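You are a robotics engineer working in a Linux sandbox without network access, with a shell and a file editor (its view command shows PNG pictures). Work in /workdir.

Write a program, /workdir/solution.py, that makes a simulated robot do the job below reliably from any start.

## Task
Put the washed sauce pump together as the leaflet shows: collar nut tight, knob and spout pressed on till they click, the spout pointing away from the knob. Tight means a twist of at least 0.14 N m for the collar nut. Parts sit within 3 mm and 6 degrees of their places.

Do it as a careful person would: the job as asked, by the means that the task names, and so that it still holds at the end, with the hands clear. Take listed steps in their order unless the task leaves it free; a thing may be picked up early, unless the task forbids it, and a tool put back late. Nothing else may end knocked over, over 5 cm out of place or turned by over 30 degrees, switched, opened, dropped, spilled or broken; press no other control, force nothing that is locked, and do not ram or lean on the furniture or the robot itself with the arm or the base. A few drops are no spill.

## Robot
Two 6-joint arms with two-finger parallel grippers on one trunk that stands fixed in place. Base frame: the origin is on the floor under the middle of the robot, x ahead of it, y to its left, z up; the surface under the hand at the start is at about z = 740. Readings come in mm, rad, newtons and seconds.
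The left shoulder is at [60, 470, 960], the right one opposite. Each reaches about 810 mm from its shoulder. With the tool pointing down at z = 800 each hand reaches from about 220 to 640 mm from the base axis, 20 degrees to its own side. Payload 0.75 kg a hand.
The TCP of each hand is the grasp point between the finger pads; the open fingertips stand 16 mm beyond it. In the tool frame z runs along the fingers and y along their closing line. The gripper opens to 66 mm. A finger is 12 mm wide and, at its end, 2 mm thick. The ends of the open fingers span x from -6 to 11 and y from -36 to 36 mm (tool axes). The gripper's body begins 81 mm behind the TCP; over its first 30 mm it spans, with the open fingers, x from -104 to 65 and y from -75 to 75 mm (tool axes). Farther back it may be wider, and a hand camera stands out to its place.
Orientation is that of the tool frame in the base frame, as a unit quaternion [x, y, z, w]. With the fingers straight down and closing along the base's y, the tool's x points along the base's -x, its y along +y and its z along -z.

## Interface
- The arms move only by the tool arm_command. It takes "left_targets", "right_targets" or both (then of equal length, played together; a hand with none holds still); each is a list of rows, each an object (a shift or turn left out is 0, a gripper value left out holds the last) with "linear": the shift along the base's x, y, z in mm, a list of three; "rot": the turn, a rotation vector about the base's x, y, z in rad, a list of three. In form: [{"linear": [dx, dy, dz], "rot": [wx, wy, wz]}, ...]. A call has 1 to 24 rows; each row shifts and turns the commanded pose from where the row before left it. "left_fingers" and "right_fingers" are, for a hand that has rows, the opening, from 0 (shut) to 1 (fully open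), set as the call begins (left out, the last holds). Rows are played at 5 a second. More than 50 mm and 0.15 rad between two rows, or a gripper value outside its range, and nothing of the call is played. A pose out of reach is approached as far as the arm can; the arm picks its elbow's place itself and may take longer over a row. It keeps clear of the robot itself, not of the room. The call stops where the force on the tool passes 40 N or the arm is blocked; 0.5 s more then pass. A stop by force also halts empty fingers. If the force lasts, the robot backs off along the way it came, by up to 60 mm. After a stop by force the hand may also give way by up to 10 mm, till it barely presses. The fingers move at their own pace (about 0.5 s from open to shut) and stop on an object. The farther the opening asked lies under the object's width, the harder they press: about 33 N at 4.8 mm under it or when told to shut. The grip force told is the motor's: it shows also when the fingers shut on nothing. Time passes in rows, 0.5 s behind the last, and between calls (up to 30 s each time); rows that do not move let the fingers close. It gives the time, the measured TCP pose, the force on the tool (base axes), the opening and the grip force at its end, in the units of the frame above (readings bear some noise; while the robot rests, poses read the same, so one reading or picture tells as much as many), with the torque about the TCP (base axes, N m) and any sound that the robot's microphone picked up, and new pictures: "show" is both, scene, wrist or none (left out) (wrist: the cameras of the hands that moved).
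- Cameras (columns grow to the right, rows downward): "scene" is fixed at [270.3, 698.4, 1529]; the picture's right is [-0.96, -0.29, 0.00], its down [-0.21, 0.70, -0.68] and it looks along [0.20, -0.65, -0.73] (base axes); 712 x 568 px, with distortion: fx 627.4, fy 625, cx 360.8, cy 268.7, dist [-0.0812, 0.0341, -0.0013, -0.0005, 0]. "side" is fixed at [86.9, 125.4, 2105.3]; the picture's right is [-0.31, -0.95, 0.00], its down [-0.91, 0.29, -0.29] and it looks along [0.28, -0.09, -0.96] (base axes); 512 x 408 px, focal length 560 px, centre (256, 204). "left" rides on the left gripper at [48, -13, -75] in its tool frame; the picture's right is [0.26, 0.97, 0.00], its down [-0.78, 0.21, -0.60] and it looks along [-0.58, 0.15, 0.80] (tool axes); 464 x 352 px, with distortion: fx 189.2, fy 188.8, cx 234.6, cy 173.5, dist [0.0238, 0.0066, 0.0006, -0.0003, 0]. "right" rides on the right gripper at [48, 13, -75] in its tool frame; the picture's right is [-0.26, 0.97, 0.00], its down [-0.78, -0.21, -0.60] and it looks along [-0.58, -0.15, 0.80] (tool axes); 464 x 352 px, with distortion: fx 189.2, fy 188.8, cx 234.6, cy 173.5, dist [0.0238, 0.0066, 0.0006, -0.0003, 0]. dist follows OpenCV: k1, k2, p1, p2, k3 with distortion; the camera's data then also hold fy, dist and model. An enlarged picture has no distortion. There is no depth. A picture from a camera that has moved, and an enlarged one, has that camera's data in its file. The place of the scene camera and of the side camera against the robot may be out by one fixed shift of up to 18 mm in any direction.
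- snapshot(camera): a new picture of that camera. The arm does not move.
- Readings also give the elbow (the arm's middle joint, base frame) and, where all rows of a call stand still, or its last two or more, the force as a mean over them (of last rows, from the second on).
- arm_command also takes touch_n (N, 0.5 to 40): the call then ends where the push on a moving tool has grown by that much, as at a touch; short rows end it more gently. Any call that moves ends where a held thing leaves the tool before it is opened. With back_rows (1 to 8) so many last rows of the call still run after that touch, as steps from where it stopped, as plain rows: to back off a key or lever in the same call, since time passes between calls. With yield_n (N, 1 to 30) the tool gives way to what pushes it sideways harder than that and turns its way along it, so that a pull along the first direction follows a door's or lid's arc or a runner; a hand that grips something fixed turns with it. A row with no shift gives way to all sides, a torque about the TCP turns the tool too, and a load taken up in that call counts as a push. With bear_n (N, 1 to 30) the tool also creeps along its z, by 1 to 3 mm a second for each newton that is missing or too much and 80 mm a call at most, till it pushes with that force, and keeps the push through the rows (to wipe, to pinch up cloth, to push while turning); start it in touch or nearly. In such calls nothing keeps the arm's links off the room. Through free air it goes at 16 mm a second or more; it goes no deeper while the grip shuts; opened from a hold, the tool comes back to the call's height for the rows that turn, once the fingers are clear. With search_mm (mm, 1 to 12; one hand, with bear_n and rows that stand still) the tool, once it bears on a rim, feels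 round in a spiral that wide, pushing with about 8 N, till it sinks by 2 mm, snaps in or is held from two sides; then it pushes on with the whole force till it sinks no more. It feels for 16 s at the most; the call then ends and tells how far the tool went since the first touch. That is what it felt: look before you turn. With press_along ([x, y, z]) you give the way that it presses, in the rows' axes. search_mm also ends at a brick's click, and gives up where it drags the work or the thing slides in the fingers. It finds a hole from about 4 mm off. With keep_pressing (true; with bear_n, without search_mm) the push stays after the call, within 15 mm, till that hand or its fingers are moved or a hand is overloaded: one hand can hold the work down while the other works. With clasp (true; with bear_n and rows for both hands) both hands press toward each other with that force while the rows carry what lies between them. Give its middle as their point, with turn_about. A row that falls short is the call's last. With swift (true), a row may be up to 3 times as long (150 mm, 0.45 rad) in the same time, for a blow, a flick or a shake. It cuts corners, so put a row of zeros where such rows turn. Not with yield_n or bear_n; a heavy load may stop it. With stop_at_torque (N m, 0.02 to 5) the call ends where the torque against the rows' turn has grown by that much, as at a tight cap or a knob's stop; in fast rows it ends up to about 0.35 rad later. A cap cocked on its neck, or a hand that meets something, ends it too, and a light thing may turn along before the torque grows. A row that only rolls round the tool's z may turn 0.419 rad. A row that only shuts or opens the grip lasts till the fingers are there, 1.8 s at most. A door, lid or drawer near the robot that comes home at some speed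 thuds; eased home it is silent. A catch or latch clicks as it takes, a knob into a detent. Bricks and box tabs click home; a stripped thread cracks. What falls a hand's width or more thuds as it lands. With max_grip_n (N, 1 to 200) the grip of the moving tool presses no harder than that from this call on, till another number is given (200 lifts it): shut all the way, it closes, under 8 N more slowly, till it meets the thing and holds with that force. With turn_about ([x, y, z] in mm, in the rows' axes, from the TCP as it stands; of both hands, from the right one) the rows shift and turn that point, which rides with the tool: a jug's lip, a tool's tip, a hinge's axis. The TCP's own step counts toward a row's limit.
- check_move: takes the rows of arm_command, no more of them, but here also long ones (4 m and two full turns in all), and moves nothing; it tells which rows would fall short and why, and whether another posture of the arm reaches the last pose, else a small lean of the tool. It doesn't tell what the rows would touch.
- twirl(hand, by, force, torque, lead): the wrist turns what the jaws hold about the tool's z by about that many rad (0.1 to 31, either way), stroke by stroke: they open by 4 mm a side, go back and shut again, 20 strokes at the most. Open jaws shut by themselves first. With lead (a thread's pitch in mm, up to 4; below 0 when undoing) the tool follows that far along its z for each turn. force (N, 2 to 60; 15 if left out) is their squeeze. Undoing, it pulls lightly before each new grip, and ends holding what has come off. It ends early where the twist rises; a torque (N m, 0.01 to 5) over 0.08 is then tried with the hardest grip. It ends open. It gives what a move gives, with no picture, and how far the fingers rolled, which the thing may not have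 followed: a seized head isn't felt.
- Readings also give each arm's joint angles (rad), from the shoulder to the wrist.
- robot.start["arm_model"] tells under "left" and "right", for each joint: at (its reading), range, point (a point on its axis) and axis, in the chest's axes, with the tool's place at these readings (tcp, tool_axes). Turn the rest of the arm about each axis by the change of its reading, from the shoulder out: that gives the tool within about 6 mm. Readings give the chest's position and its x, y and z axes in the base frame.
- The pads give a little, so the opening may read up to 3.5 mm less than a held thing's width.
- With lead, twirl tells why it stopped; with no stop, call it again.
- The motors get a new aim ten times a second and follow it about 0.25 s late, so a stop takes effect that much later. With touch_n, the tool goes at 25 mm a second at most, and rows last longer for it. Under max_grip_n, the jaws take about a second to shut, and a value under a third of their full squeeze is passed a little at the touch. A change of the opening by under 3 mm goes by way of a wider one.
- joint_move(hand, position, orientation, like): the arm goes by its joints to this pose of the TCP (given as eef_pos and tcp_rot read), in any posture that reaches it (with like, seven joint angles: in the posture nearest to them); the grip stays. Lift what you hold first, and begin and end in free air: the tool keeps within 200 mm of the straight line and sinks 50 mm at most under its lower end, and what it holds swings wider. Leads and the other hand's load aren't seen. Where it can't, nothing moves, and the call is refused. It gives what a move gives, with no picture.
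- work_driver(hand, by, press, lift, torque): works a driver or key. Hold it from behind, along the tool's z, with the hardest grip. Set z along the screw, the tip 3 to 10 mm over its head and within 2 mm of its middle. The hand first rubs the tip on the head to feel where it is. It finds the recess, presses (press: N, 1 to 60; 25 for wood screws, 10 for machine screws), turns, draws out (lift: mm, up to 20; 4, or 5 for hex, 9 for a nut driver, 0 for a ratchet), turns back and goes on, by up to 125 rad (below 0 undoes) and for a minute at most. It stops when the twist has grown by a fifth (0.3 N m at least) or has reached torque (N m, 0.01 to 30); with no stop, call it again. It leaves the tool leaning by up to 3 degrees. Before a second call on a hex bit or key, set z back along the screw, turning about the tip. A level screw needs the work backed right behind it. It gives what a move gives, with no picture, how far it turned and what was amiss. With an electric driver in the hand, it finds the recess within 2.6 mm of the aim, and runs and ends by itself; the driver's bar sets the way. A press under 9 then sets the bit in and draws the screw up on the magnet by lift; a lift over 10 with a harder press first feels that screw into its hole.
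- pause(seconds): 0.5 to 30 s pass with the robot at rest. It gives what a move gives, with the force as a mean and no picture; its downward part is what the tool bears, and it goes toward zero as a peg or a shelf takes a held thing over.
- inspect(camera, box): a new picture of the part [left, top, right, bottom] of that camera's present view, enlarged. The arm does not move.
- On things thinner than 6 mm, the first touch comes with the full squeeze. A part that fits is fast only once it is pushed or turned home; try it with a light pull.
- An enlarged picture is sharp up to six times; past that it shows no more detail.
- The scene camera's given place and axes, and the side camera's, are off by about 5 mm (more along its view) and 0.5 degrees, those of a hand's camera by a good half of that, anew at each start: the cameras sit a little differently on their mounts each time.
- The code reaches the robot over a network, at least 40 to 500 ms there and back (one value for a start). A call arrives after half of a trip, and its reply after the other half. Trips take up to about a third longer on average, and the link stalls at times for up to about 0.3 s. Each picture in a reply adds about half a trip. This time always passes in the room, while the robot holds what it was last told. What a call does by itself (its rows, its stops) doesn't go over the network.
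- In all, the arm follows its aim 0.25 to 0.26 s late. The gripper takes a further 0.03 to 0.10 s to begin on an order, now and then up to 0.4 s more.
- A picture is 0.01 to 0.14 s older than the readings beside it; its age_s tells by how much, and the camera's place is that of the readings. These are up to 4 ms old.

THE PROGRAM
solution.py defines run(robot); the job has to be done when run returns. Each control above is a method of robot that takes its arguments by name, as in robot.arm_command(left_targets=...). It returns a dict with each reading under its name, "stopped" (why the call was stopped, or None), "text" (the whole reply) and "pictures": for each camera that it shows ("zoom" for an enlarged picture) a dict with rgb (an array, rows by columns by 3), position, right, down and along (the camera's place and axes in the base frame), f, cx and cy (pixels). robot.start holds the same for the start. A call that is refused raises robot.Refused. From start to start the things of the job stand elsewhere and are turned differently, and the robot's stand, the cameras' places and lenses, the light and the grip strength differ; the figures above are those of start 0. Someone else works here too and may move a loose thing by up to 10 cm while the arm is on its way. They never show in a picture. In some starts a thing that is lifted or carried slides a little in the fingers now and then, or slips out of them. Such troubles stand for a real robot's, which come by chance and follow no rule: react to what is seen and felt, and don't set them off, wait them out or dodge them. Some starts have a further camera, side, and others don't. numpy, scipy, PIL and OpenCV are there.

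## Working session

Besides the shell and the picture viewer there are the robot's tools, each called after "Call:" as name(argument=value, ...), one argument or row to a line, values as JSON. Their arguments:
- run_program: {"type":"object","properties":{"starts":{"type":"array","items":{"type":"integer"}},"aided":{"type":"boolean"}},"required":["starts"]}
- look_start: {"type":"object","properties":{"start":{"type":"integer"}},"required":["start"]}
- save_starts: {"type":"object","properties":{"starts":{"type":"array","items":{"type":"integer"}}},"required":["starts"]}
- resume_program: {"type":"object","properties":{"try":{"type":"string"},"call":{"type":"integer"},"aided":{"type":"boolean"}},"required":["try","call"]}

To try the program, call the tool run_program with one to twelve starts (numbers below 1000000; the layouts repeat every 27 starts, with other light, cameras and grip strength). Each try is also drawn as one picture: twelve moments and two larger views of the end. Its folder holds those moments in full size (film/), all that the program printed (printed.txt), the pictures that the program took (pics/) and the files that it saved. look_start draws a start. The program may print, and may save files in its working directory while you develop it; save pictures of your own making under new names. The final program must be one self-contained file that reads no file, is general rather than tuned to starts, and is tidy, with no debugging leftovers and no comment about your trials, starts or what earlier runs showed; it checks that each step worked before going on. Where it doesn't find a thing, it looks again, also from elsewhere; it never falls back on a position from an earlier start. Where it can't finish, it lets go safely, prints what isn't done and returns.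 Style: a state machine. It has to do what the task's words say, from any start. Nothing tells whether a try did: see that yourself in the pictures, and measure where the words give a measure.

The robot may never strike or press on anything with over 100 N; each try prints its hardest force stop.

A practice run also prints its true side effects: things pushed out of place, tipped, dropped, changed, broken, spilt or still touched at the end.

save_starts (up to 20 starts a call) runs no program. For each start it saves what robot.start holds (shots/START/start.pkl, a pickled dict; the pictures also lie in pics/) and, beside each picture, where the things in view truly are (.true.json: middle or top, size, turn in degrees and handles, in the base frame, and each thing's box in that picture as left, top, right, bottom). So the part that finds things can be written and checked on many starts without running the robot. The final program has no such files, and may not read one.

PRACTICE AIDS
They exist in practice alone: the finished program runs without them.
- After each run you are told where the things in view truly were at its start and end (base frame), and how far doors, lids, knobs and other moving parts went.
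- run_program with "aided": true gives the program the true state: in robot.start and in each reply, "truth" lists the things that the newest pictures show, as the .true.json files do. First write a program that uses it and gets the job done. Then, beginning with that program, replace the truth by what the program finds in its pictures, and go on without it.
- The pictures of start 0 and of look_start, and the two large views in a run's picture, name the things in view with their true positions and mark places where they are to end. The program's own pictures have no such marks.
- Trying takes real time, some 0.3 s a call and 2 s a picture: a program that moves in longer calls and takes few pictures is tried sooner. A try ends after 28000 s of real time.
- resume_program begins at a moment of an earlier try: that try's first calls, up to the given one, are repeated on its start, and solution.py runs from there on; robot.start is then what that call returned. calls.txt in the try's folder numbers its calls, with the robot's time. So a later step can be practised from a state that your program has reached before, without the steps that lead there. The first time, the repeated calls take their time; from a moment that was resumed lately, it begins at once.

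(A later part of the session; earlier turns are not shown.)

```bash
cd /workdir && ls && wc -l src/*.py dev/*.py && cat src/a_math.py src/b_solids.py
```

```text
dev
logs
pics
runs
shots
solution.py
src
start0
v
   120 src/a_math.py
   218 src/b_solids.py
    73 src/c_shapes.py
   405 src/d_vision.py
   217 src/e_arm.py
    82 src/f_parts.py
   132 src/g_scene.py
   192 src/h_plan.py
   154 src/i_hand.py
   177 src/j_job.py
    74 dev/base.py
     5 dev/build.py
   121 dev/dims.py
     9 dev/ed.py
   106 dev/h.py
    17 dev/lib.py
    17 dev/mont.py
     9 dev/off.py
    47 dev/rp.py
     8 dev/show.py
    15 dev/t_d.py
    14 dev/t_find.py
    33 dev/t_id.py
    25 dev/t_id2.py
    16 dev/t_k.py
     9 dev/t_lid.py
    27 dev/t_plan.py
    42 dev/t_survey.py
    17 dev/x_nut.py
  2381 total
import collections
import copy
import functools
import itertools

import cv2
import numpy as np
from scipy.spatial import ConvexHull
from scipy.spatial.transform import Rotation

# ---------------------------------------------------------------- poses (mm, rad)

DEG = np.pi / 180
X, Y, Z = np.eye(3)


def norm(v):
    return np.sqrt(dot(v, v))


def unit(v):
    v = np.asarray(v, float)
    return v / np.maximum(norm(v), 1e-12)[..., None]


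def dot(a, b):
    return np.einsum("...i,...i", a, b)


def angle(a, b):
    return np.arccos(np.clip(dot(unit(a), unit(b)), -1, 1))


def ramp(value, zero, one):
    return np.clip((value - zero) / (one - zero), 0, 1)


def pose(R=None, p=(0, 0, 0)):
    T = np.eye(4)
    T[:3, 3] = p
    if R is not None:
        T[:3, :3] = R
    return T


def shift(p):
    return pose(None, p)


def turn(w, about=(0, 0, 0)):
    """The motion that turns by the rotation vector w round a point."""
    R = cv2.Rodrigues(np.asarray(w, float))[0]
    return pose(R, about - R @ np.asarray(about, float))


def rotvec(T):
    return Rotation.from_matrix(T[..., :3, :3]).as_rotvec()


def inv(T):
    return np.linalg.inv(T)


def apply(T, points):
    return points @ T[..., :3, :3].swapaxes(-1, -2) + (T[:3, 3] if T.ndim == 2 else T[:, None, :3, 3])


def nudge(T, step):
    """T shifted by step[:3] and turned round its own origin by step[3:]."""
    return shift(step[:3]) @ turn(step[3:], T[:3, 3]) @ T


def step_to(T, goal):
    return np.r_[goal[:3, 3] - T[:3, 3], rotvec(goal[:3, :3] @ T[:3, :3].T)]


def swing(a, b):
    """The smallest rotation vector that takes the direction a to b."""
    axis = np.cross(a, b)
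    if norm(axis) < 1e-9:
        axis = np.cross(a, X if abs(unit(a)[0]) < 0.9 else Y)
    return unit(axis) * angle(a, b)


def spread(mm, degrees):
    """The information matrix of a pose that is known to so many mm and degrees."""
    return np.diag(np.r_[np.ones(3) * mm, np.ones(3) * degrees * DEG] ** -2.0)


def spread_at(T, frame, mm, degrees):
    """The same, with the mm and degrees taken along and round the axes of another frame."""
    A = np.kron(np.eye(2), frame[:3, :3].T)
    A[:3, 3:] = np.cross(frame[:3, 3] - T[:3, 3], frame[:3, :3].T)
    return A.T @ spread(mm, degrees) @ A


def about(axis, a):
    """Poses that turn by the angles a round the x, y or z axis (0, 1, 2)."""
    T = np.tile(np.eye(4), np.shape(a) + (1, 1))
    i, j = (axis + 1) % 3, (axis + 2) % 3
    T[..., i, i] = T[..., j, j] = np.cos(a)
    T[..., j, i], T[..., i, j] = np.sin(a), -np.sin(a)
    return T


def round_z(n, degrees=360):
    return about(2, np.arange(n) * degrees * DEG / n)


def heading(v):
    return np.arctan2(v[..., 1], v[..., 0])


def grid(*axes):
    return np.stack(np.meshgrid(*axes, indexing="ij"), -1).reshape(-1, len(axes)).astype(float)


def thinned(rows, most):
    """At most so many of the rows, picked evenly but not at a steady stride."""
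    return rows if len(rows) <= most else rows[np.sort((np.arange(most) * 0.618034 % 1 * len(rows)).astype(int))]
# ---------------------------------------------------------------- solids


def subdivide(corners, pitch):
    """A closed polygon with points added till no side is longer than pitch."""
    sides = zip(corners, np.roll(corners, -1, 0))
    return np.vstack([np.linspace(a, b, int(norm(b - a) / pitch + 0.987) or 1, endpoint=False) for a, b in sides])


def grid_features(V):
    """Edges (middle, direction, both normals) and skin (middle, normal, area) of a grid that closes both ways."""
    right, up = np.roll(V, -1, 0), np.roll(V, -1, 1)
    far = np.roll(right, -1, 1)
    area = np.cross(far - V, up - right) / 2
    N = unit(area)
    edges = np.vstack([np.dstack([(V + right) / 2, right - V, N, np.roll(N, 1, 1)]).reshape(-1, 12),
                       np.dstack([(V + up) / 2, up - V, N, np.roll(N, 1, 0)]).reshape(-1, 12)])
    skin = np.dstack([(V + right + up + far) / 4, N, norm(area)]).reshape(-1, 7)
    bulge = np.ravel([dot(N - np.roll(N, 1, k), np.roll(V, -1, k) - np.roll(V, 1, k)) for k in (1, 0)])
    edges = edges[(bulge > 1e-4) | (angle(edges[:, 6:9], edges[:, 9:]) > 40 * DEG)]
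    return edges[norm(edges.reshape(-1, 4, 3)[:, 1:]).min(1) > 1e-6], skin[skin[:, 6] > 1e-6]


def arc(centre, radius, first, last, n):
    return [(centre[0] + radius * np.cos(a), centre[1] + radius * np.sin(a)) for a in np.linspace(first, last, n) * DEG]


def slab(radius, low, high, bevel):
    return [(0, low), (radius - bevel, low), (radius, low + bevel), (radius, high - bevel), (radius - bevel, high),
            (0, high)]


def tube(inner, outer, low, high, bevel=0.5, funnel=0.5):
    return [(inner, low), (outer, low), (outer, high - bevel), (outer - bevel, high), (inner + funnel, high),
            (inner, high - funnel)]


def bent(corners, cuts):
    """A line with its corners rounded off, each from so far before it."""
    corners, t = np.array(corners, float), np.linspace(0, 1, 7)[:, None]
    bends = [b + cut * ((1 - t) ** 2 * unit(a - b) + t ** 2 * unit(c - b))
             for a, b, c, cut in zip(corners, corners[1:], corners[2:], cuts)]
    return np.vstack([corners[0], *bends, corners[-1]])


class Lathe:
    """A closed (radius, height) profile swept round a point, or round a rectangle of half sides core."""
    CELL, RIM = 0.25, 12

    def __init__(self, colour, profile, at=(0, 0, 0), core=(0, 0), pitch=3.0):
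        self.colour, self.at, self.core, self.pitch = colour, np.array(at, float), np.array(core, float), pitch
        self.profile = P = np.array(profile, float)
        half = self.core + P[:, 0].max()
        self.low, self.high = self.at + np.r_[-half, P[:, 1].min()], self.at + np.r_[half, P[:, 1].max()]
        inner = self.core.min() + 4 * self.RIM
        self.origin = np.array([-inner, P[:, 1].min() - self.RIM])
        filled = np.where(P[:, :1] > 0, P, P * (0, 1) - (2 * inner, 0))
        mask = np.zeros(((P.max(0) + self.RIM - self.origin) / self.CELL).astype(int)[::-1], np.uint8)
        cv2.fillPoly(mask, [np.rint((filled - self.origin) / self.CELL).astype(np.int32)], 1)
        self.table = self.CELL * (cv2.distanceTransform(1 - mask, cv2.DIST_L2, 5)
                                  - cv2.distanceTransform(mask, cv2.DIST_L2, 5) + mask)

    def distance(self, points):
        x, y = (abs(points[..., i] - self.at[i]) - self.core[i] for i in (0, 1))
        r = np.hypot(np.maximum(x, 0), np.maximum(y, 0)) + np.minimum(np.maximum(x, y), 0)
        col, row = (r - self.origin[0]) / self.CELL, (points[..., 2] - self.at[2] - self.origin[1]) / self.CELL
        c, w = np.clip(col, 0, self.table.shape[1] - 1), np.clip(row, 0, self.table.shape[0] - 1)
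        return self.table[(w + 0.5).astype(int), (c + 0.5).astype(int)] + self.CELL * np.hypot(col - c, row - w)

    def features(self):
        path = []
        for k, corner in enumerate([(1, 1), (-1, 1), (-1, -1), (1, -1)]):
            for a in np.linspace(k, k + 1, 7 if self.core.any() else 12, endpoint=self.core.any()) * np.pi / 2:
                path.append(np.r_[self.core * corner, np.cos(a), np.sin(a)])
        path, P = subdivide(np.array(path), self.pitch), subdivide(self.profile, self.pitch)
        xy = path[:, None, :2] + path[:, None, 2:] * P[None, :, :1]
        edges, skin = grid_features(np.dstack([xy, np.broadcast_to(P[:, 1], xy.shape[:2])]) + self.at)
        edges = edges[(abs(edges[:, :2] - self.at[:2]) > self.core + 1e-6).any(1)]
        skin = skin[(abs(skin[:, :2] - self.at[:2]) > self.core + 1e-6).any(1)]
        if self.core.all():
            cells = [(np.arange(n) + 0.5) / n * 2 - 1 for n in np.ceil(2 * self.core / self.pitch)]
            flat = np.array(list(itertools.product(*cells))) * self.core + self.at[:2]
            for (_, z), way in zip(self.profile[self.profile[:, 0] == 0], (-1, 1)):
                rest = z + self.at[2], 0, 0, way, 4 * self.core.prod() / len(flat)
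                skin = np.vstack([skin, np.c_[flat, np.tile(rest, (len(flat), 1))]])
        return edges, skin


class Pipe:
    """A round bar with flat ends along a line of points in the xz plane."""

    def __init__(self, colour, line, radius):
        self.colour, self.line, self.radius = colour, np.array(line, float), radius
        self.low, self.high = self.line.min(0) - radius, self.line.max(0) + radius

    def distance(self, points):
        best = np.full(points.shape[:-1], np.inf)
        for i, (a, b) in enumerate(zip(self.line, self.line[1:])):
            along = (points - a) @ unit(b - a)
            d = norm(points - a - np.clip(along, 0, norm(b - a))[..., None] * unit(b - a)) - self.radius
            best = np.minimum(best, np.maximum(d, along - norm(b - a)) if i == len(self.line) - 2 else d)
        return best

    def features(self):
        line = subdivide(self.line, 3.0)
        line = line[:np.argmin(norm(line - self.line[-1])) + 1]
        way = unit(np.gradient(line, axis=0))
        u = unit(np.cross(way, Y))
        a = np.linspace(0, 2 * np.pi, 24, endpoint=False)[:, None, None]
        wall = line + self.radius * (np.cos(a) * u + np.sin(a) * np.cross(way, u))
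        return grid_features(np.concatenate([line[0] + 0 * a, wall, line[-1] + 0 * a], 1))


class Hull:
    """The convex solid round some corners."""

    def __init__(self, colour, corners, pitch=3.0):
        self.colour, self.hull, self.pitch = colour, ConvexHull(np.array(corners, float)), pitch
        self.planes = np.unique(self.hull.equations.round(5), axis=0)
        self.low, self.high = self.hull.min_bound, self.hull.max_bound

    def distance(self, points):
        outside = norm(np.maximum(0, np.maximum(self.low - points, points - self.high)))
        depth = (points @ self.planes[:, :3].T + self.planes[:, 3]).max(-1)
        return np.where(depth > 0, np.maximum(depth, outside), depth)

    def features(self):
        hull, edges, skin = self.hull, [], []
        for face, corners in enumerate(hull.points[hull.simplices]):
            normal = hull.equations[face, :3]
            for k, other in enumerate(hull.neighbors[face]):
                a, b = corners[k - 2], corners[k - 1]
                n = int(norm(b - a) / self.pitch) + 1
                if other > face and normal @ hull.equations[other, :3] < 0.9999:
                    edges += [np.r_[a + (b - a) * (i + 0.5) / n, (b - a) / n, normal, hull.equations[other, :3]]
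                              for i in range(n)]
            area = norm(np.cross(*(corners[1:] - corners[0]))) / 2
            n = int(area / self.pitch ** 2) + 1
            uv = np.outer(np.arange(1, n + 1), (0.7549, 0.5698)) % 1
            uv = np.where(uv.sum(1, keepdims=True) > 1, 1 - uv, uv)
            skin += [np.r_[p, normal, area / n] for p in corners[0] + uv @ (corners[1:] - corners[0])]
        return np.array(edges), np.array(skin)


def box(colour, low, high, pitch=3.0):
    return Hull(colour, list(itertools.product(*zip(low, high))), pitch)


class Shape:
    """Solids joined, less some holes. Open work has gaps of some width that the eye must fill."""

    def __init__(self, *solids, holes=(), gaps=0):
        self.solids, self.holes, self.gaps = solids, holes, gaps
        edges, skin, colours = [], [], []
        for solid in solids + holes:
            e, s = solid.features()
            if solid in holes:
                s = s[abs(s[:, 5]) < 0.5]
                e[:, [6, 7, 9, 10]] *= -1
                s[:, 3:5] *= -1
            else:
                e, s = e[abs(self.distance(e[:, :3])) < 0.45], s[self.distance(s[:, :3] + s[:, 3:6]) > 0.3]
                s = s[self.distance(s[:, :3]) < 0.5]
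            edges.append(e)
            skin.append(s)
            colours += [solid.colour] * len(s)
        self.edge, self.way, self.left, self.right = np.hsplit(np.vstack(edges), 4)
        self.crease = dot(self.left, self.right) < np.cos(40 * DEG)
        self.skin, self.normal, area = np.hsplit(np.vstack(skin), [3, 6])
        self.area, self.colour = area[:, 0], np.array(colours)
        self.skin_level, self.levels = dot(self.normal, self.skin), (dot(self.left, self.edge), dot(self.right, self.edge))
        self.touch = np.vstack([thinned(self.edge[ConvexHull(self.edge).vertices], 250), thinned(self.edge, 250)])
        self.low, self.high = np.min([s.low for s in solids], 0), np.max([s.high for s in solids], 0)
        self.middle, self.radius = (self.low + self.high) / 2, norm(self.edge - (self.low + self.high) / 2).max()

    def distance(self, points):
        d = np.min([solid.distance(points) for solid in self.solids], 0)
        for hole in self.holes:
            d = np.maximum(d, hole.high[0] - hole.at[0] - norm(points[..., :2] - hole.at[:2]))
        return d

    def hides(self, points, eye, margin):
        """Which points lie behind the shape, grown by the margin, as seen from the eye."""
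        hidden = np.zeros(len(points), bool)
        length, way = norm(eye - points), unit(eye - points) + 1e-9
        for solid in self.solids:
            a, b = (solid.low - margin - points) / way, (solid.high + margin - points) / way
            enter, leave = np.maximum(np.minimum(a, b).max(1), 0), np.minimum(np.maximum(a, b).min(1), length)
            hit = np.flatnonzero((leave > enter) & ~hidden)
            if len(hit):
                n = int(np.clip((leave - enter)[hit].max() / 1.2, 3, 60))
                t = enter[hit, None] + (leave - enter)[hit, None] * (np.arange(n) + 0.5) / n
                ray = points[hit, None] + t[..., None] * way[hit, None]
                hidden[hit] = ((self if self.holes else solid).distance(ray) < margin).any(1)
        return hidden

    def outline(self, eye, most):
        """Indices of the edges that show from the eye, and which of them border on what lies behind."""
        a, b = self.left @ eye > self.levels[0], self.right @ eye > self.levels[1]
        found = np.flatnonzero((a != b) | (a & self.crease))
        sight, way = eye - self.edge[found], self.way[found]
        reach = np.cumsum(np.sqrt(abs(dot(way, way) - dot(way, unit(sight)) ** 2)) / norm(sight))
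        found = found[np.unique(np.searchsorted(reach, np.linspace(0, reach[-1], most, endpoint=False)))]
        return found, (a != b)[found]

    def front(self, eye, most):
        """Indices of skin points that face the eye, spread evenly over what it sees."""
        shown = np.cumsum(self.area * np.maximum(self.normal @ eye - self.skin_level, 0))
        return np.searchsorted(shown, np.sort(np.arange(1, most + 1) * 0.618034 % 1) * shown[-1])

    @functools.cache
    def aspect(self, way):
        """From far off in a direction: points on, along, just outside and inside the outline, with the colours."""
        eye = 900 * unit(np.add(way, (0.11, 0.13, 0.17)))
        (edge, border), skin = self.outline(eye, 120), self.front(eye, 24)
        edge = np.resize(thinned(edge[border & ~self.hides(self.edge[edge], eye, -0.4)], 40), 40)
        rim, out = self.edge[edge], unit(self.left[edge] + self.right[edge])
        return np.vstack([rim, rim + 0.1 * self.way[edge], rim[::2] + 5 * out[::2], self.skin[skin]]), self.colour[skin]
```

```bash
cd /workdir && cat src/c_shapes.py src/d_vision.py
```

```text
# ---------------------------------------------------------------- what the pump, its board and the hands look like

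TABLE, BOARD_TOP = 740.0, 752.0
BARREL_X, OUTLET_X, MOUTH = -25.0, 30.0, 112.0
NUT_HOME, THREAD = 90.5, 3.0
JAR_FLOOR, JAR_RIM, LID_SKIRT = 8.0, 95.0, 9.0


def jar_guide(side, across, width, length):
    section = (0, JAR_FLOOR), (0, 12), (3.8, 21.7), (7.5, 19.5), (7.4, JAR_FLOOR)
    return Hull("cream", [((side * (width + u), v)[::-1 if across else 1]) + (z,)
                          for v in (-length, length) for u, z in section])


def finger_sides(z):
    """The inner and the outer face of a finger, from the side of the opening."""
    return 0.1 + 0.1 * (16 - z), min(2.4 + 0.47 * (16 - z), 25)


def finger_shape(side):
    plates = ([(8, 16), (-1.5, 16), (20.5, -40), (9.5, -40)],
              [(5, 15), (-1.5, 16), (-21, -38), (-26, -52), (-17.5, -56), (-11, -38)],
              [(19.5, -40), (9.5, -40)] + arc((19.7, -51.5), 8.3, 50, -70, 5),
              [(-27, -54), (-20, -62), (-19, -78), (18, -78), (18, -58)])
    return Shape(*[Hull("black", [(x, side * y, z) for x, z in plate for y in finger_sides(z)], 2) for plate in plates])


def finger_balls():
    """Balls (x, y, z, radius) that fill one finger."""
    balls = []
    for z in 15, 12, 8, 3, -3, -10, -18, -28, -40, -52, -66:
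        inner, outer = finger_sides(z)
        r, back, front = (outer - inner) / 2, max(-1.5 - 0.361 * (16 - z), -27), 8 + 0.26 * (16 - z)
        balls += [(x, inner + r, z, r) for x in np.linspace(back + r, front - r, 3)]
    return np.array(balls)


BOARD = Shape(Lathe("green", slab(2.5, -12, 0, 1.2), core=(137.2, 307), pitch=6),
              Lathe("green", tube(8.5, 14, 0, 22), (-85, -200, 0)), Lathe("green", tube(13.4, 17, 0, 7), (-85, 160, 0)),
              Lathe("green", slab(7.3, -1, 11.7, 1), (-85, 218, 0)),
              *[Lathe("green", tube(4, 6.3, 0, 9), (-85, y, 0)) for y in (-92, -145)])
LEAFLET = Shape(Hull("white", [(x + t, y, z) for x, z in ((0, 0), (134, 265)) for t in (0, 1.5) for y in (-210, 210)], 12))
JAR = Shape(Lathe("cream", [(0, 0), (9.1, 0), (14, 4.9), (14, 93.5), (12.7, JAR_RIM), (9.8, JAR_RIM), (8.5, 93.5),
                            (8.5, JAR_FLOOR), (0, JAR_FLOOR)], core=(61, 36)),
            *[jar_guide(side, *size) for side in (-1, 1) for size in ((True, 19, 44), (False, 44, 19))])
BODY = Shape(Lathe("steel", slab(2, 0, 15, 1), core=(40.7, 16)),
             Lathe("steel", [(13.9, 15), (16, 15), (16, 84), (19.5, 84), (19.5, 87), (16, 87), (16, 110.5),
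                             (14.5, MOUTH), (13.9, MOUTH)], (BARREL_X, 0, 0)),
             Lathe("steel", [(9.4, 15), (11.5, 15), (11.5, 110.5), (10, MOUTH), (9.4, MOUTH)], (OUTLET_X, 0, 0)))
LID = Shape(Lathe("steel", [(0, LID_SKIRT), (14.4, LID_SKIRT), (14.4, 11), (0, 11)], core=(61.6, 36.6)),
            *[box("steel", (x - 1, -17.6, 11), (x + 1, 17.6, 31)) for x in (-74.2, 74.2)],
            *[box("steel", (x - 1, -28, 0), (x + 1, 28, LID_SKIRT)) for x in (-66, 66)],
            holes=tuple(Lathe("steel", [(0, LID_SKIRT), (r, LID_SKIRT), (r, 11), (0, 11)], (x, 0, 0))
                        for x, r in ((BARREL_X, 17), (OUTLET_X, 12.5))))
BALL = Shape(Lathe("red", [(0, -7)] + arc((0, 0), 7, -80, 80, 17) + [(0, 7)]))
SPRING = Shape(Lathe("steel", slab(11.8, 0, 44.5, 0.8)), gaps=5)
PLUNGER = Shape(Lathe("white", slab(12.4, 0, 13.8, 1.3)),
                Lathe("steel", [(0, 13.8), (5, 13.8), (5, 81.2), (3.8, 82), (3.8, 92.2), (2.4, 94), (0, 94)]))
NUT = Shape(Lathe("black", [(17, 0), (21, 0), (22.3, 1.4), (22.3, 25), (20.5, 27.8), (5.9, 27.8), (5.9, 24), (17, 24)]))
RING = Shape(Lathe("yellow", [(5.5, 1), (6.5, 0), (10.5, 0), (10.9, 0.4)] + tube(5.5, 10.9, 0, 12, 0.4, 1)[2:], pitch=2))
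KNOB = Shape(Lathe("black", [(0, 12), (4, 12), (4, 1), (5, 0), (12, 0), (18, 5), (18, 18.2), (15, 22), (0, 22)]))
SPOUT = Shape(Lathe("white", [(0, 0), (6.7, 0), (8.2, 1.5), (8.2, 18), (12, 18), (12, 32), (9, 34), (0, 34)]),
              Pipe("white", bent([(0, 0, 30), (0, 0, 60), (62, 0, 60), (70, 0, 40)], (13.8, 8.8)), 6))
FINGERS = finger_shape(1), finger_shape(-1)
PALM = Shape(box("black", (-39, -76, -103), (26, 76, -78), 30), box("black", (-45, -32, -215), (32, 32, -103), 30),
             box("black", (-114, -26, -132), (-43, 26, -88), 30), box("black", (26, -28, -100), (65, 28, -68), 30))
TRUNK = box("black", (-300, -700, 0), (182, 700, 836), 900)
FINGER_BALLS = finger_balls()
PALM_BALLS = np.array([(x, y, -91, 14) for x in (-8, 5) for y in np.linspace(-64, 64, 7)]
                      + [(x, y, -91, 14) for x in (-26, 14) for y in (-20, 20)]
                      + [(x, y, z, 17) for x, z in ((-98, -104), (-76, -115)) for y in (-11, 11)]
                      + [(-52, 0, -118, 14), (-26, 0, -115, 20), (34, 0, -92, 13), (52, -14, -81, 14), (52, 14, -81, 14)]
                      + [(0, 0, z, 33) for z in (-135, -165, -200)])
# ---------------------------------------------------------------- fitting shapes to pictures


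class Thing:
    """Something with a pose, which may ride on a parent: a part, a fixture, a piece of the robot or a camera."""

    def __init__(self, shape=None, local=None, parent=None, margin=0.5):
        self.shape, self.local, self.parent, self.margin = shape, local, parent, margin

    @property
    def T(self):
        return self.parent.T @ self.local if self.parent else self.local

    @T.setter
    def T(self, T):
        self.local = inv(self.parent.T) @ T if self.parent else T

    @property
    def middle(self):
        return apply(self.T, self.shape.middle)

    def attach(self, parent):
        self.parent, self.T = parent, self.T

    def rides(self, other):
        return self is other or (self.parent is not None and self.parent.rides(other))

    def distance(self, points):
        return self.shape.distance(apply(inv(self.T), points))


def disc(size):
    return cv2.getStructuringElement(cv2.MORPH_ELLIPSE, (size, size))


def told_pose(picture):
    R = np.c_[picture["right"], picture["down"], picture["along"]]
    return pose(Rotation.from_matrix(R).as_matrix(), picture["position"])


class View:
    """One picture, the eye that took it and the things that may stand in its way."""

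    def __init__(self, picture, eye, screens=()):
        self.rgb, self.eye, self.screens = np.asarray(picture["rgb"]), eye, list(screens)
        self.f = np.array([picture["f"], picture.get("fy", picture["f"])])
        self.centre = np.array([picture["cx"], picture["cy"]]) - 0.5
        self.lens = picture.get("dist", np.zeros(5))
        self.size = np.array(self.rgb.shape[1::-1])
        self.cache = {}

    def project(self, points):
        """Pixels and depths of points."""
        c = (points - self.eye.T[:3, 3]) @ self.eye.T[:3, :3]
        xy = np.clip(c[..., :2] / np.maximum(c[..., 2:], 1), -3, 3)
        if np.any(self.lens):
            k1, k2, p1, p2, _ = self.lens
            r2 = dot(xy, xy)[..., None]
            xy = xy * (1 + k1 * r2 + k2 * r2 * r2 + 2 * (xy @ (p2, p1))[..., None]) + r2 * (p2, p1)
        return xy * self.f + self.centre, c[..., 2]

    def frames(self, points, border=3):
        uv, depth = self.project(points)
        return (depth > 15) & (uv > border).all(-1) & (uv < self.size - 1 - border).all(-1)

    def sees(self, points, owner=None, screens=None):
        """Which points are in the picture and not hidden."""
        seen, eye = self.frames(points), self.eye.T[:3, 3]
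        others = [s for s in (self.screens if screens is None else screens) if s is not owner]
        for thing in ([owner] if owner else []) + others:
            way, off = unit(points - eye), thing.middle - eye
            near = seen & (norm(np.cross(way, off)) < thing.shape.radius + thing.margin)
            if near.any():
                back = inv(thing.T)
                margin = -0.4 if thing is owner else thing.margin
                seen[near] = ~thing.shape.hides(apply(back, points[near]), apply(back, eye), margin)
        return seen

    def slopes(self, blur):
        """Colour gradients along columns and rows, in units of the picture's grain."""
        if blur not in self.cache:
            tone = cv2.GaussianBlur(np.log(self.rgb.astype(np.float32) + 25), (0, 0), blur)
            tone = tone @ np.float32([[1, 2, 1], [1, -2, 1], [1, 0, -2]])
            gx, gy = cv2.Scharr(tone, -1, 1, 0) / 32, cv2.Scharr(tone, -1, 0, 1) / 32
            grain = max(np.median(norm(gx[::4, ::4])), 0.008 / blur)
            self.cache[blur] = gx / np.float32(grain), gy / np.float32(grain)
        return self.cache[blur]

    def looks(self, colour):
        """How much (0 to 1) each pixel has a colour. The green board gives the measure of light and cast."""
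        if "tones" not in self.cache:
            tones = np.log(cv2.blur(self.rgb, (3, 3)) + np.float32(6))
            tones = tones @ np.float32([[1 / 3, 1, 0], [1 / 3, -1, -1], [1 / 3, 0, 1]])
            some = tones[::5, ::5].reshape(-1, 3)
            green = some[(some[:, 1] < -0.2) & (some[:, 1] > -0.6) & (some[:, 2] < -0.14)]
            measure = np.median(green, 0) + (0, 0.34, 0.26) if len(green) > len(some) / 30 else (4.4, 0, 0)
            self.cache["tones"] = (tones - np.float32(measure)).transpose(2, 0, 1)
        if colour not in self.cache:
            light, red, blue = self.cache["tones"]
            if colour == "yellow":
                much = ramp(blue, -0.45, -0.7) * ramp(red, -0.15, 0)
            elif colour == "red":
                much = ramp(red, 0.35, 0.55) * ramp(blue, -0.6, -0.4)
            elif colour == "cream":
                much = ramp(np.hypot(red - 0.04, blue + 0.11), 0.17, 0.08)
            else:
                bare = np.minimum(np.hypot(red + 0.34, blue + 0.26), np.hypot(red - 0.15, blue + 0.24))
                tint = np.hypot(red + 0.02, blue + 0.01)
                grey = ramp(bare - tint / 2, -0.07, 0.06) * ramp(tint, 0.4, 0.3)
                much = {"bare": ramp(bare, 0.16, 0.09), "steel": grey, "black": grey * ramp(light, 1.0, -0.45),
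                        "white": grey * ramp(light, -0.4, 0.2)}[colour]
            self.cache[colour] = much
        return self.cache[colour]

    def colour_at(self, colour, points):
        column, row = np.clip(np.rint(self.project(points)[0]), 0, self.size - 1).astype(int).T
        return self.looks(colour)[row, column]

    def filled(self, thing):
        """This view with its grain of edges run together, so that open work shows as one body."""
        gap = int(np.clip(thing.shape.gaps * self.f[0] / max(self.project(thing.middle)[1], 15), 3, 61)) | 1
        if ("filled", gap) not in self.cache:
            gx, gy = self.slopes(1.0)
            busy = np.clip(12 * np.hypot(norm(gx), norm(gy)), 30, 255).astype(np.uint8)
            busy = cv2.dilate(cv2.erode(cv2.erode(cv2.dilate(busy, disc(gap)), disc(gap + 2)), disc(gap)), disc(gap))
            wire = cv2.dilate(np.uint8(255 * self.looks("steel")), disc(gap)) * np.float32(ramp(busy, 60, 150) / 255)
            view = self.cache["filled", gap] = copy.copy(self)
            view.rgb, view.cache = np.dstack([busy] * 3), {"steel": wire}
        return self.cache["filled", gap]

    def edges_near(self, uv, normal, reach):
        """Offsets and strengths (0 to 1) of the best few edges along each normal."""
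        steps = np.arange(-reach - 1, reach + 2)
        at = (uv[:, None] + steps[None, :, None] * normal[:, None]).astype(np.float32)
        gx, gy = (cv2.remap(g, at, None, cv2.INTER_CUBIC) for g in self.slopes(1.6 if reach > 9 else 1.0))
        nx, ny = normal[:, 0, None, None], normal[:, 1, None, None]
        across, along = norm(gx * nx + gy * ny), norm(gy * nx - gx * ny)
        before, here, after = across[:, :-2], across[:, 1:-1], across[:, 2:]
        clear = np.maximum(here - 1.5 * along[:, 1:-1] - 1.5, 0) * ((here > before) & (here >= after))
        offset = steps[1:-1] + np.clip(0.5 * (after - before) / np.maximum(2 * here - before - after, 1e-6), -1, 1)
        strength = clear / (clear + 6)
        best = np.argsort(-strength * (1 - 0.5 * abs(offset) / reach), 1)[:, :5]
        return np.take_along_axis(offset, best, 1), np.take_along_axis(strength, best, 1)


class Outline:
    """The edges of one thing that one view should show."""

    def __init__(self, view, thing, most=500):
        shape = thing.shape
        self.view, self.thing = view.filled(thing) if shape.gaps else view, thing
        index, border = shape.outline(apply(inv(thing.T), view.eye.T[:3, 3]), most)
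        seen = view.sees(apply(thing.T, shape.edge[index]), thing)
        self.points, self.way, self.border = shape.edge[index[seen]], unit(shape.way[index[seen]]), border[seen]
        self.share = seen.mean()

    def pixels(self):
        """Where the edges fall, and their normals there."""
        uv = self.view.project(apply(self.thing.T, self.points))[0]
        way = unit(self.view.project(apply(self.thing.T, self.points + 0.1 * self.way))[0] - uv)
        return uv, way[:, ::-1] * (1, -1)

    def measure(self, reach):
        """Looks for the edges within so many pixels of where they should be."""
        view, points = self.view, apply(self.thing.T, self.points)
        self.uv, self.normal = self.pixels()
        self.offset, self.strength = view.edges_near(self.uv, self.normal, reach)
        self.pull = np.stack([dot(view.project(points + 0.05 * e)[0] - self.uv, self.normal) / 0.05
                              for e in (X, Y, Z)], 1)
        _, cell, crowd = np.unique((self.uv // 12) @ (1, 4096), return_inverse=True, return_counts=True)
        self.trust = np.where(self.border, 1.0, 0.3) / crowd[cell]

    def lever(self, mover):
        """How far each edge moves in the picture for each of the six ways that the mover can step."""
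        sign = self.thing.rides(mover) - self.view.eye.rides(mover)
        return sign * np.c_[self.pull, np.cross(apply(self.thing.T, self.points) - mover.T[:3, 3], self.pull)]

    def match(self, moved, width):
        """The offset that each edge asks for, and its weight, once the edges have moved by so much."""
        vote = self.strength * np.exp(-0.5 * ((self.offset - moved[:, None]) / width) ** 2)
        total = vote.sum(1)
        sharp = vote ** 2
        return (sharp * self.offset).sum(1) / (sharp.sum(1) + 1e-30), self.trust * total / (total + 0.15)

    def support(self, within=1.5):
        """For each edge, how plainly (0 to 1) the picture shows it where it should be."""
        offset, strength = self.view.edges_near(*self.pixels(), int(2 * within) + 1)
        return np.minimum(1, 2.5 * (strength * np.exp(-0.5 * (offset / within) ** 2)).max(1))


def outlines(views, things, most=500):
    found = [Outline(view, thing, most) for view in views for thing in things
             if view.frames(apply(thing.T, thing.shape.edge[::23])).any()]
    return [o for o in found if len(o.points) >= 6]


def fit(views, things, free, reaches=(12, 7, 4, 3), most=500):
    """Moves things and eyes till the outlines lie on the pictures' edges.

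    free maps each thing or eye that may move, parents first, to the information matrix of its present pose.
    Gives the covariance of the steps of them all, in that order.
    """
    slot = {mover: slice(6 * i, 6 * i + 6) for i, mover in enumerate(free)}
    home = {mover: Thing(None, mover.local, mover.parent) for mover in free}
    prior = np.zeros((6 * len(free),) * 2)
    for mover, s in slot.items():
        prior[s, s] = free[mover]
    for round_, reach in enumerate(reaches):
        if round_ % 2 == 0:
            lines = outlines(views, things, most)
        for line in lines:
            line.measure(reach)
            line.J = np.hstack([line.lever(mover) for mover in free])
        back = np.concatenate([step_to(mover.T, home[mover].T) for mover in free])
        step = np.zeros(len(prior))
        for width in np.geomspace(0.6 * reach, max(0.2 * reach, 0.8), 6):
            H, g = prior.copy(), prior @ back
            for line in lines:
                target, weight = line.match(line.J @ step, width)
                weighted = line.J.T * (weight / max(0.6, width / 2) ** 2)
                H += weighted @ line.J
                g += weighted @ target
            step = np.linalg.solve(H, g)
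        for mover, s in reversed(slot.items()):
            mover.T = nudge(mover.T, step[s])
    return inv(H)


def support(views, things, within=1.5):
    """The share of the things' outlines that the views bear out."""
    lines = outlines(views, things, 250)
    shown = [line.support(within)[line.border] for line in lines]
    return np.concatenate(shown + [np.zeros(3)]).mean()


def evidence(views, thing):
    """How well (0 to 1) outline and colours bear out that the thing is there, and how much of it should show."""
    total = shown = 0
    for view in views:
        index = thing.shape.front(apply(inv(thing.T), view.eye.T[:3, 3]), 80)
        points = apply(thing.T, thing.shape.skin[index])
        seen, colours = view.sees(points, thing), thing.shape.colour[index]
        if seen.sum() > 4:
            tinted = view.filled(thing) if thing.shape.gaps else view
            coloured = sum(tinted.colour_at(c, points[seen & (colours == c)]).sum() for c in set(colours)) / seen.sum()
            within = max(1.3, 0.4 * view.f[0] / view.project(thing.middle)[1])
            total += seen.mean() * support([view], [thing], min(within, 4)) * ramp(coloured, 0.1, 0.7)
            shown += seen.mean()
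    return total / (shown + 0.1), shown


def edge_maps(view, cell):
    """For eight directions of the normal, how plainly an edge runs through each cell of the picture."""
    if ("maps", cell) not in view.cache:
        gx, gy = view.slopes(1.0 if cell < 4 else 1.6)
        xx, xy, yy = dot(gx, gx), dot(gx, gy), dot(gy, gy)
        size = np.sqrt(np.hypot(xx - yy, 2 * xy))
        size = np.maximum(size - 0.7 * cv2.blur(size, (7, 7)) - 1, 0)
        size, way = size / (size + 2), np.arctan2(2 * xy, xx - yy)
        maps = []
        for k in range(8):
            m = size * np.clip(3 * np.cos(way - np.float32(k * np.pi / 4)) - 1.7, 0, 1)
            m = cv2.GaussianBlur(cv2.dilate(m, np.ones((cell + 1, cell + 1))), (0, 0), 0.4 * cell)[::cell, ::cell]
            maps.append(m - 0.7 * cv2.blur(m, (9, 9)))
        view.cache["maps", cell] = np.pad(np.array(maps), ((0, 0), (1, 1), (1, 1)))
    return view.cache["maps", cell]


def edge_score(view, uv, normal, cell):
    maps = edge_maps(view, cell)
    k = np.rint(np.arctan2(normal[..., 1], normal[..., 0]) * 8 / np.pi).astype(int) % 8
    at = np.clip(uv / cell + 1.5, 0, np.array(maps.shape[:0:-1]) - 1).astype(int)
    return maps[k, at[..., 1], at[..., 0]]


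def hunt(views, things, mover, steps, cell, keep=4):
    """The few poses, out of the mover's pose nudged by each step, that put most outline on edges."""
    score = np.zeros(len(steps))
    turns, origin = Rotation.from_rotvec(steps[:, 3:]).as_matrix(), mover.T[:3, 3]
    for line in outlines(views, things, 100):
        points = apply(line.thing.T, np.vstack([line.points, line.points + 0.1 * line.way])) - origin
        for part in np.array_split(np.arange(len(steps)), len(steps) // 500 + 1):
            if line.view.eye.rides(mover):
                moved = (points - steps[part, None, :3]) @ turns[part]
            else:
                moved = points @ turns[part].transpose(0, 2, 1) + steps[part, None, :3]
            uv, ahead = np.split(line.view.project(moved + origin)[0], 2, 1)
            found = edge_score(line.view, uv, (ahead - uv)[..., ::-1] * (1, -1), cell)
            score[part] += found @ np.where(line.border, 1, 0.3) * min(1, np.ptp(uv[0], axis=0).max() / cell / 12)
    best, size = [], steps.std(0) + 1e-9
    for i in np.argsort(-score)[:60]:
        if len(best) < keep and all(norm((steps[i] - steps[j]) / size) > 0.7 for j in best):
            best.append(i)
    return [nudge(mover.T, steps[i]) for i in best]


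def likely_poses(view, shape, rests, spots):
    """Ways for a shape to rest on the spots, each with how well it suits the view's edges and colours."""
    eye, colours = view.eye.T[:3, 3], sorted(set(shape.colour))
    scale = view.f[0] / np.median(view.project(spots)[1])
    cell = max(3, round(2.2 * scale))
    view = view.filled(Thing(shape, shift(spots.mean(0)))) if shape.gaps else view
    tinted = [np.pad(cv2.blur(view.looks(c), (cell, cell))[::cell, ::cell], 1) for c in colours]
    maps = np.vstack([edge_maps(view, cell), tinted])
    strides = np.array([1, maps.shape[2]])
    index = (view.project(spots)[0] / cell + 1.5).astype(int) @ strides
    near = cv2.dilate(cv2.blur(np.max(tinted, 0), (3, 3)), disc(int(shape.radius * scale / cell) + 5 | 1))
    spots, index = (a[near.take(index, mode="clip") > 0.5] for a in (spots, index))
    blocks, found = (spots[:, :2] // (0.12 * view.f[0] / scale)) @ (1, 100), []
    for block in np.unique(blocks):
        here = np.flatnonzero(blocks == block)
        middle = spots[here].mean(0)
        ways = np.rint(5 * unit((eye - middle) @ rests[:, :3, :3])).tolist()
        points, tints = (np.array(a) for a in zip(*[shape.aspect(tuple(way)) for way in ways]))
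        uv = (view.project(apply(rests, points) + middle)[0] - view.project(middle)[0]) / cell
        rim, _, outside, inside = np.split(np.rint(uv).astype(int) @ strides, [40, 80, 100], 1)
        rim += np.rint(heading(uv[:, 40:80] - uv[:, :40]) * 8 / np.pi + 4).astype(int) % 8 * maps[0].size
        inside += (8 + np.searchsorted(colours, tints)) * maps[0].size
        spot, rest = np.nonzero(maps.take(index[here, None, None] + inside[:, ::4], mode="clip").mean(-1) > 0.45)
        score = sum(weight * maps.take(index[here[spot], None] + offsets[rest], mode="clip").mean(-1)
                    for weight, offsets in ((3, rim), (1, inside), (-0.6, outside + 8 * maps[0].size)))
        found += [(score[i], shift(spots[here[spot[i]]]) @ rests[rest[i]]) for i in np.argsort(-score)[:25]]
    return found


def distinct(found, keep):
    """The best few scored poses that differ from each other."""
    best = []
    for _, T in sorted(found, key=lambda f: -f[0])[:300]:
        if len(best) < keep and all(norm(step_to(T, other) / np.repeat((15, 0.7), 3)) > 1 for other in best):
            best.append(T)
    return best


def scatter(n, mm, degrees):
    """Steps strewn evenly up to these limits; the first is no step."""
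    even = (np.outer(np.arange(n), np.sqrt([7, 11, 13, 2, 3, 5])) + 0.5) % 1 * 2 - 1
    return even * np.r_[np.ones(3) * mm, np.ones(3) * degrees * DEG]


def best_fit(views, things, mover, poses, known, reaches=(12, 7, 4, 3)):
    """Fits the mover from each of these poses and keeps the one that the pictures bear out best."""
    results = []
    for mover.T in poses:
        fit(views, things, {mover: known}, reaches, 250)
        results.append((support(views, things), mover.T))
    share, mover.T = max(results, key=lambda r: r[0])
    return share


def steps_at(T, frame, steps):
    """Steps along and round the axes of a frame, as steps of the pose T."""
    shifts, turns, arm = steps[:, :3] @ frame[:3, :3].T, steps[:, 3:] @ frame[:3, :3].T, T[:3, 3] - frame[:3, 3]
    return np.c_[shifts + Rotation.from_rotvec(turns).apply(arm) - arm, turns]


def track(views, things, mover, frame, mm, degrees, tries=500):
    """Fits a mover that may be off by about so many mm and degrees along and round the axes of a frame."""
    scale = max(view.f[0] / max(view.project(frame[:3, 3])[1], 60) for view in views)
    steps = steps_at(mover.T, frame, 2 * scatter(tries, mm, degrees))
    poses = [mover.T] + hunt(views, things, mover, steps, max(3, round(1.2 * scale)), 2)
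    reaches = [max(3, round(r * scale)) for r in (2.4, 1.6, 1, 0.8)]
    return best_fit(views, things, mover, poses, spread_at(mover.T, frame, mm, degrees), reaches)


class Camera:
    """One of the robot's cameras, which can be asked for pictures."""

    def __init__(self, robot, name, eye):
        self.robot, self.name, self.eye = robot, name, eye
        self.first = View(robot.start["pictures"][name], eye)

    def whole(self, screens):
        return View(self.robot.snapshot(camera=self.name)["pictures"][self.name], self.eye, screens)

    def window(self, points):
        uv = np.clip(self.first.project(points)[0], 0, self.first.size)
        return uv.min(0), uv.max(0)

    def enlarge(self, middle, share):
        size = np.ceil(self.first.size * np.clip(share, 1 / 6, 1))
        corner = np.clip(np.rint(middle - size / 2), 0, self.first.size - size)
        window = np.r_[corner, corner + size].astype(int).tolist()
        return self.robot.inspect(camera=self.name, box=window)["pictures"]["zoom"]

    def close_up(self, points, screens):
        low, high = self.window(points)
        return View(self.enlarge((low + high) / 2, max((high - low) / self.first.size)), self.eye, screens)

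    def mosaic(self, points, mm_a_pixel, screens):
        """One sharp view of all these points, put together from enlarged pictures."""
        (low, high), size = self.window(points), self.first.size
        share = np.clip(mm_a_pixel * self.first.f[0] / self.first.project(points.mean(0))[1], 1 / 6, 1)
        counts = np.ceil((high - low + 1) / (0.93 * share * size)).astype(int)
        tiles = [self.enlarge(low + (high - low) * (np.array(cell) + 0.5) / counts, share) for cell in np.ndindex(*counts)]
        f = tiles[0]["f"]
        centres = [np.array([tile["cx"], tile["cy"]]) * f / tile["f"] for tile in tiles]
        centre = np.max(centres, 0)
        total = np.zeros((*(centre - np.min(centres, 0) + size).astype(int)[::-1], 4), np.float32)
        for tile, own in zip(tiles, centres):
            fade = np.float32(np.outer(*map(np.hanning, tile["rgb"].shape[:2])) + 1e-4)[..., None]
            total += cv2.warpAffine(np.dstack([tile["rgb"] * fade, fade]), np.c_[np.eye(2) * f / tile["f"], centre - own],
                                    total.shape[1::-1], borderMode=cv2.BORDER_REPLICATE)
        rgb = (total[..., :3] / total[..., 3:]).astype(np.uint8)
        return View({"rgb": rgb, "f": f, "cx": centre[0], "cy": centre[1]}, self.eye, screens)
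```

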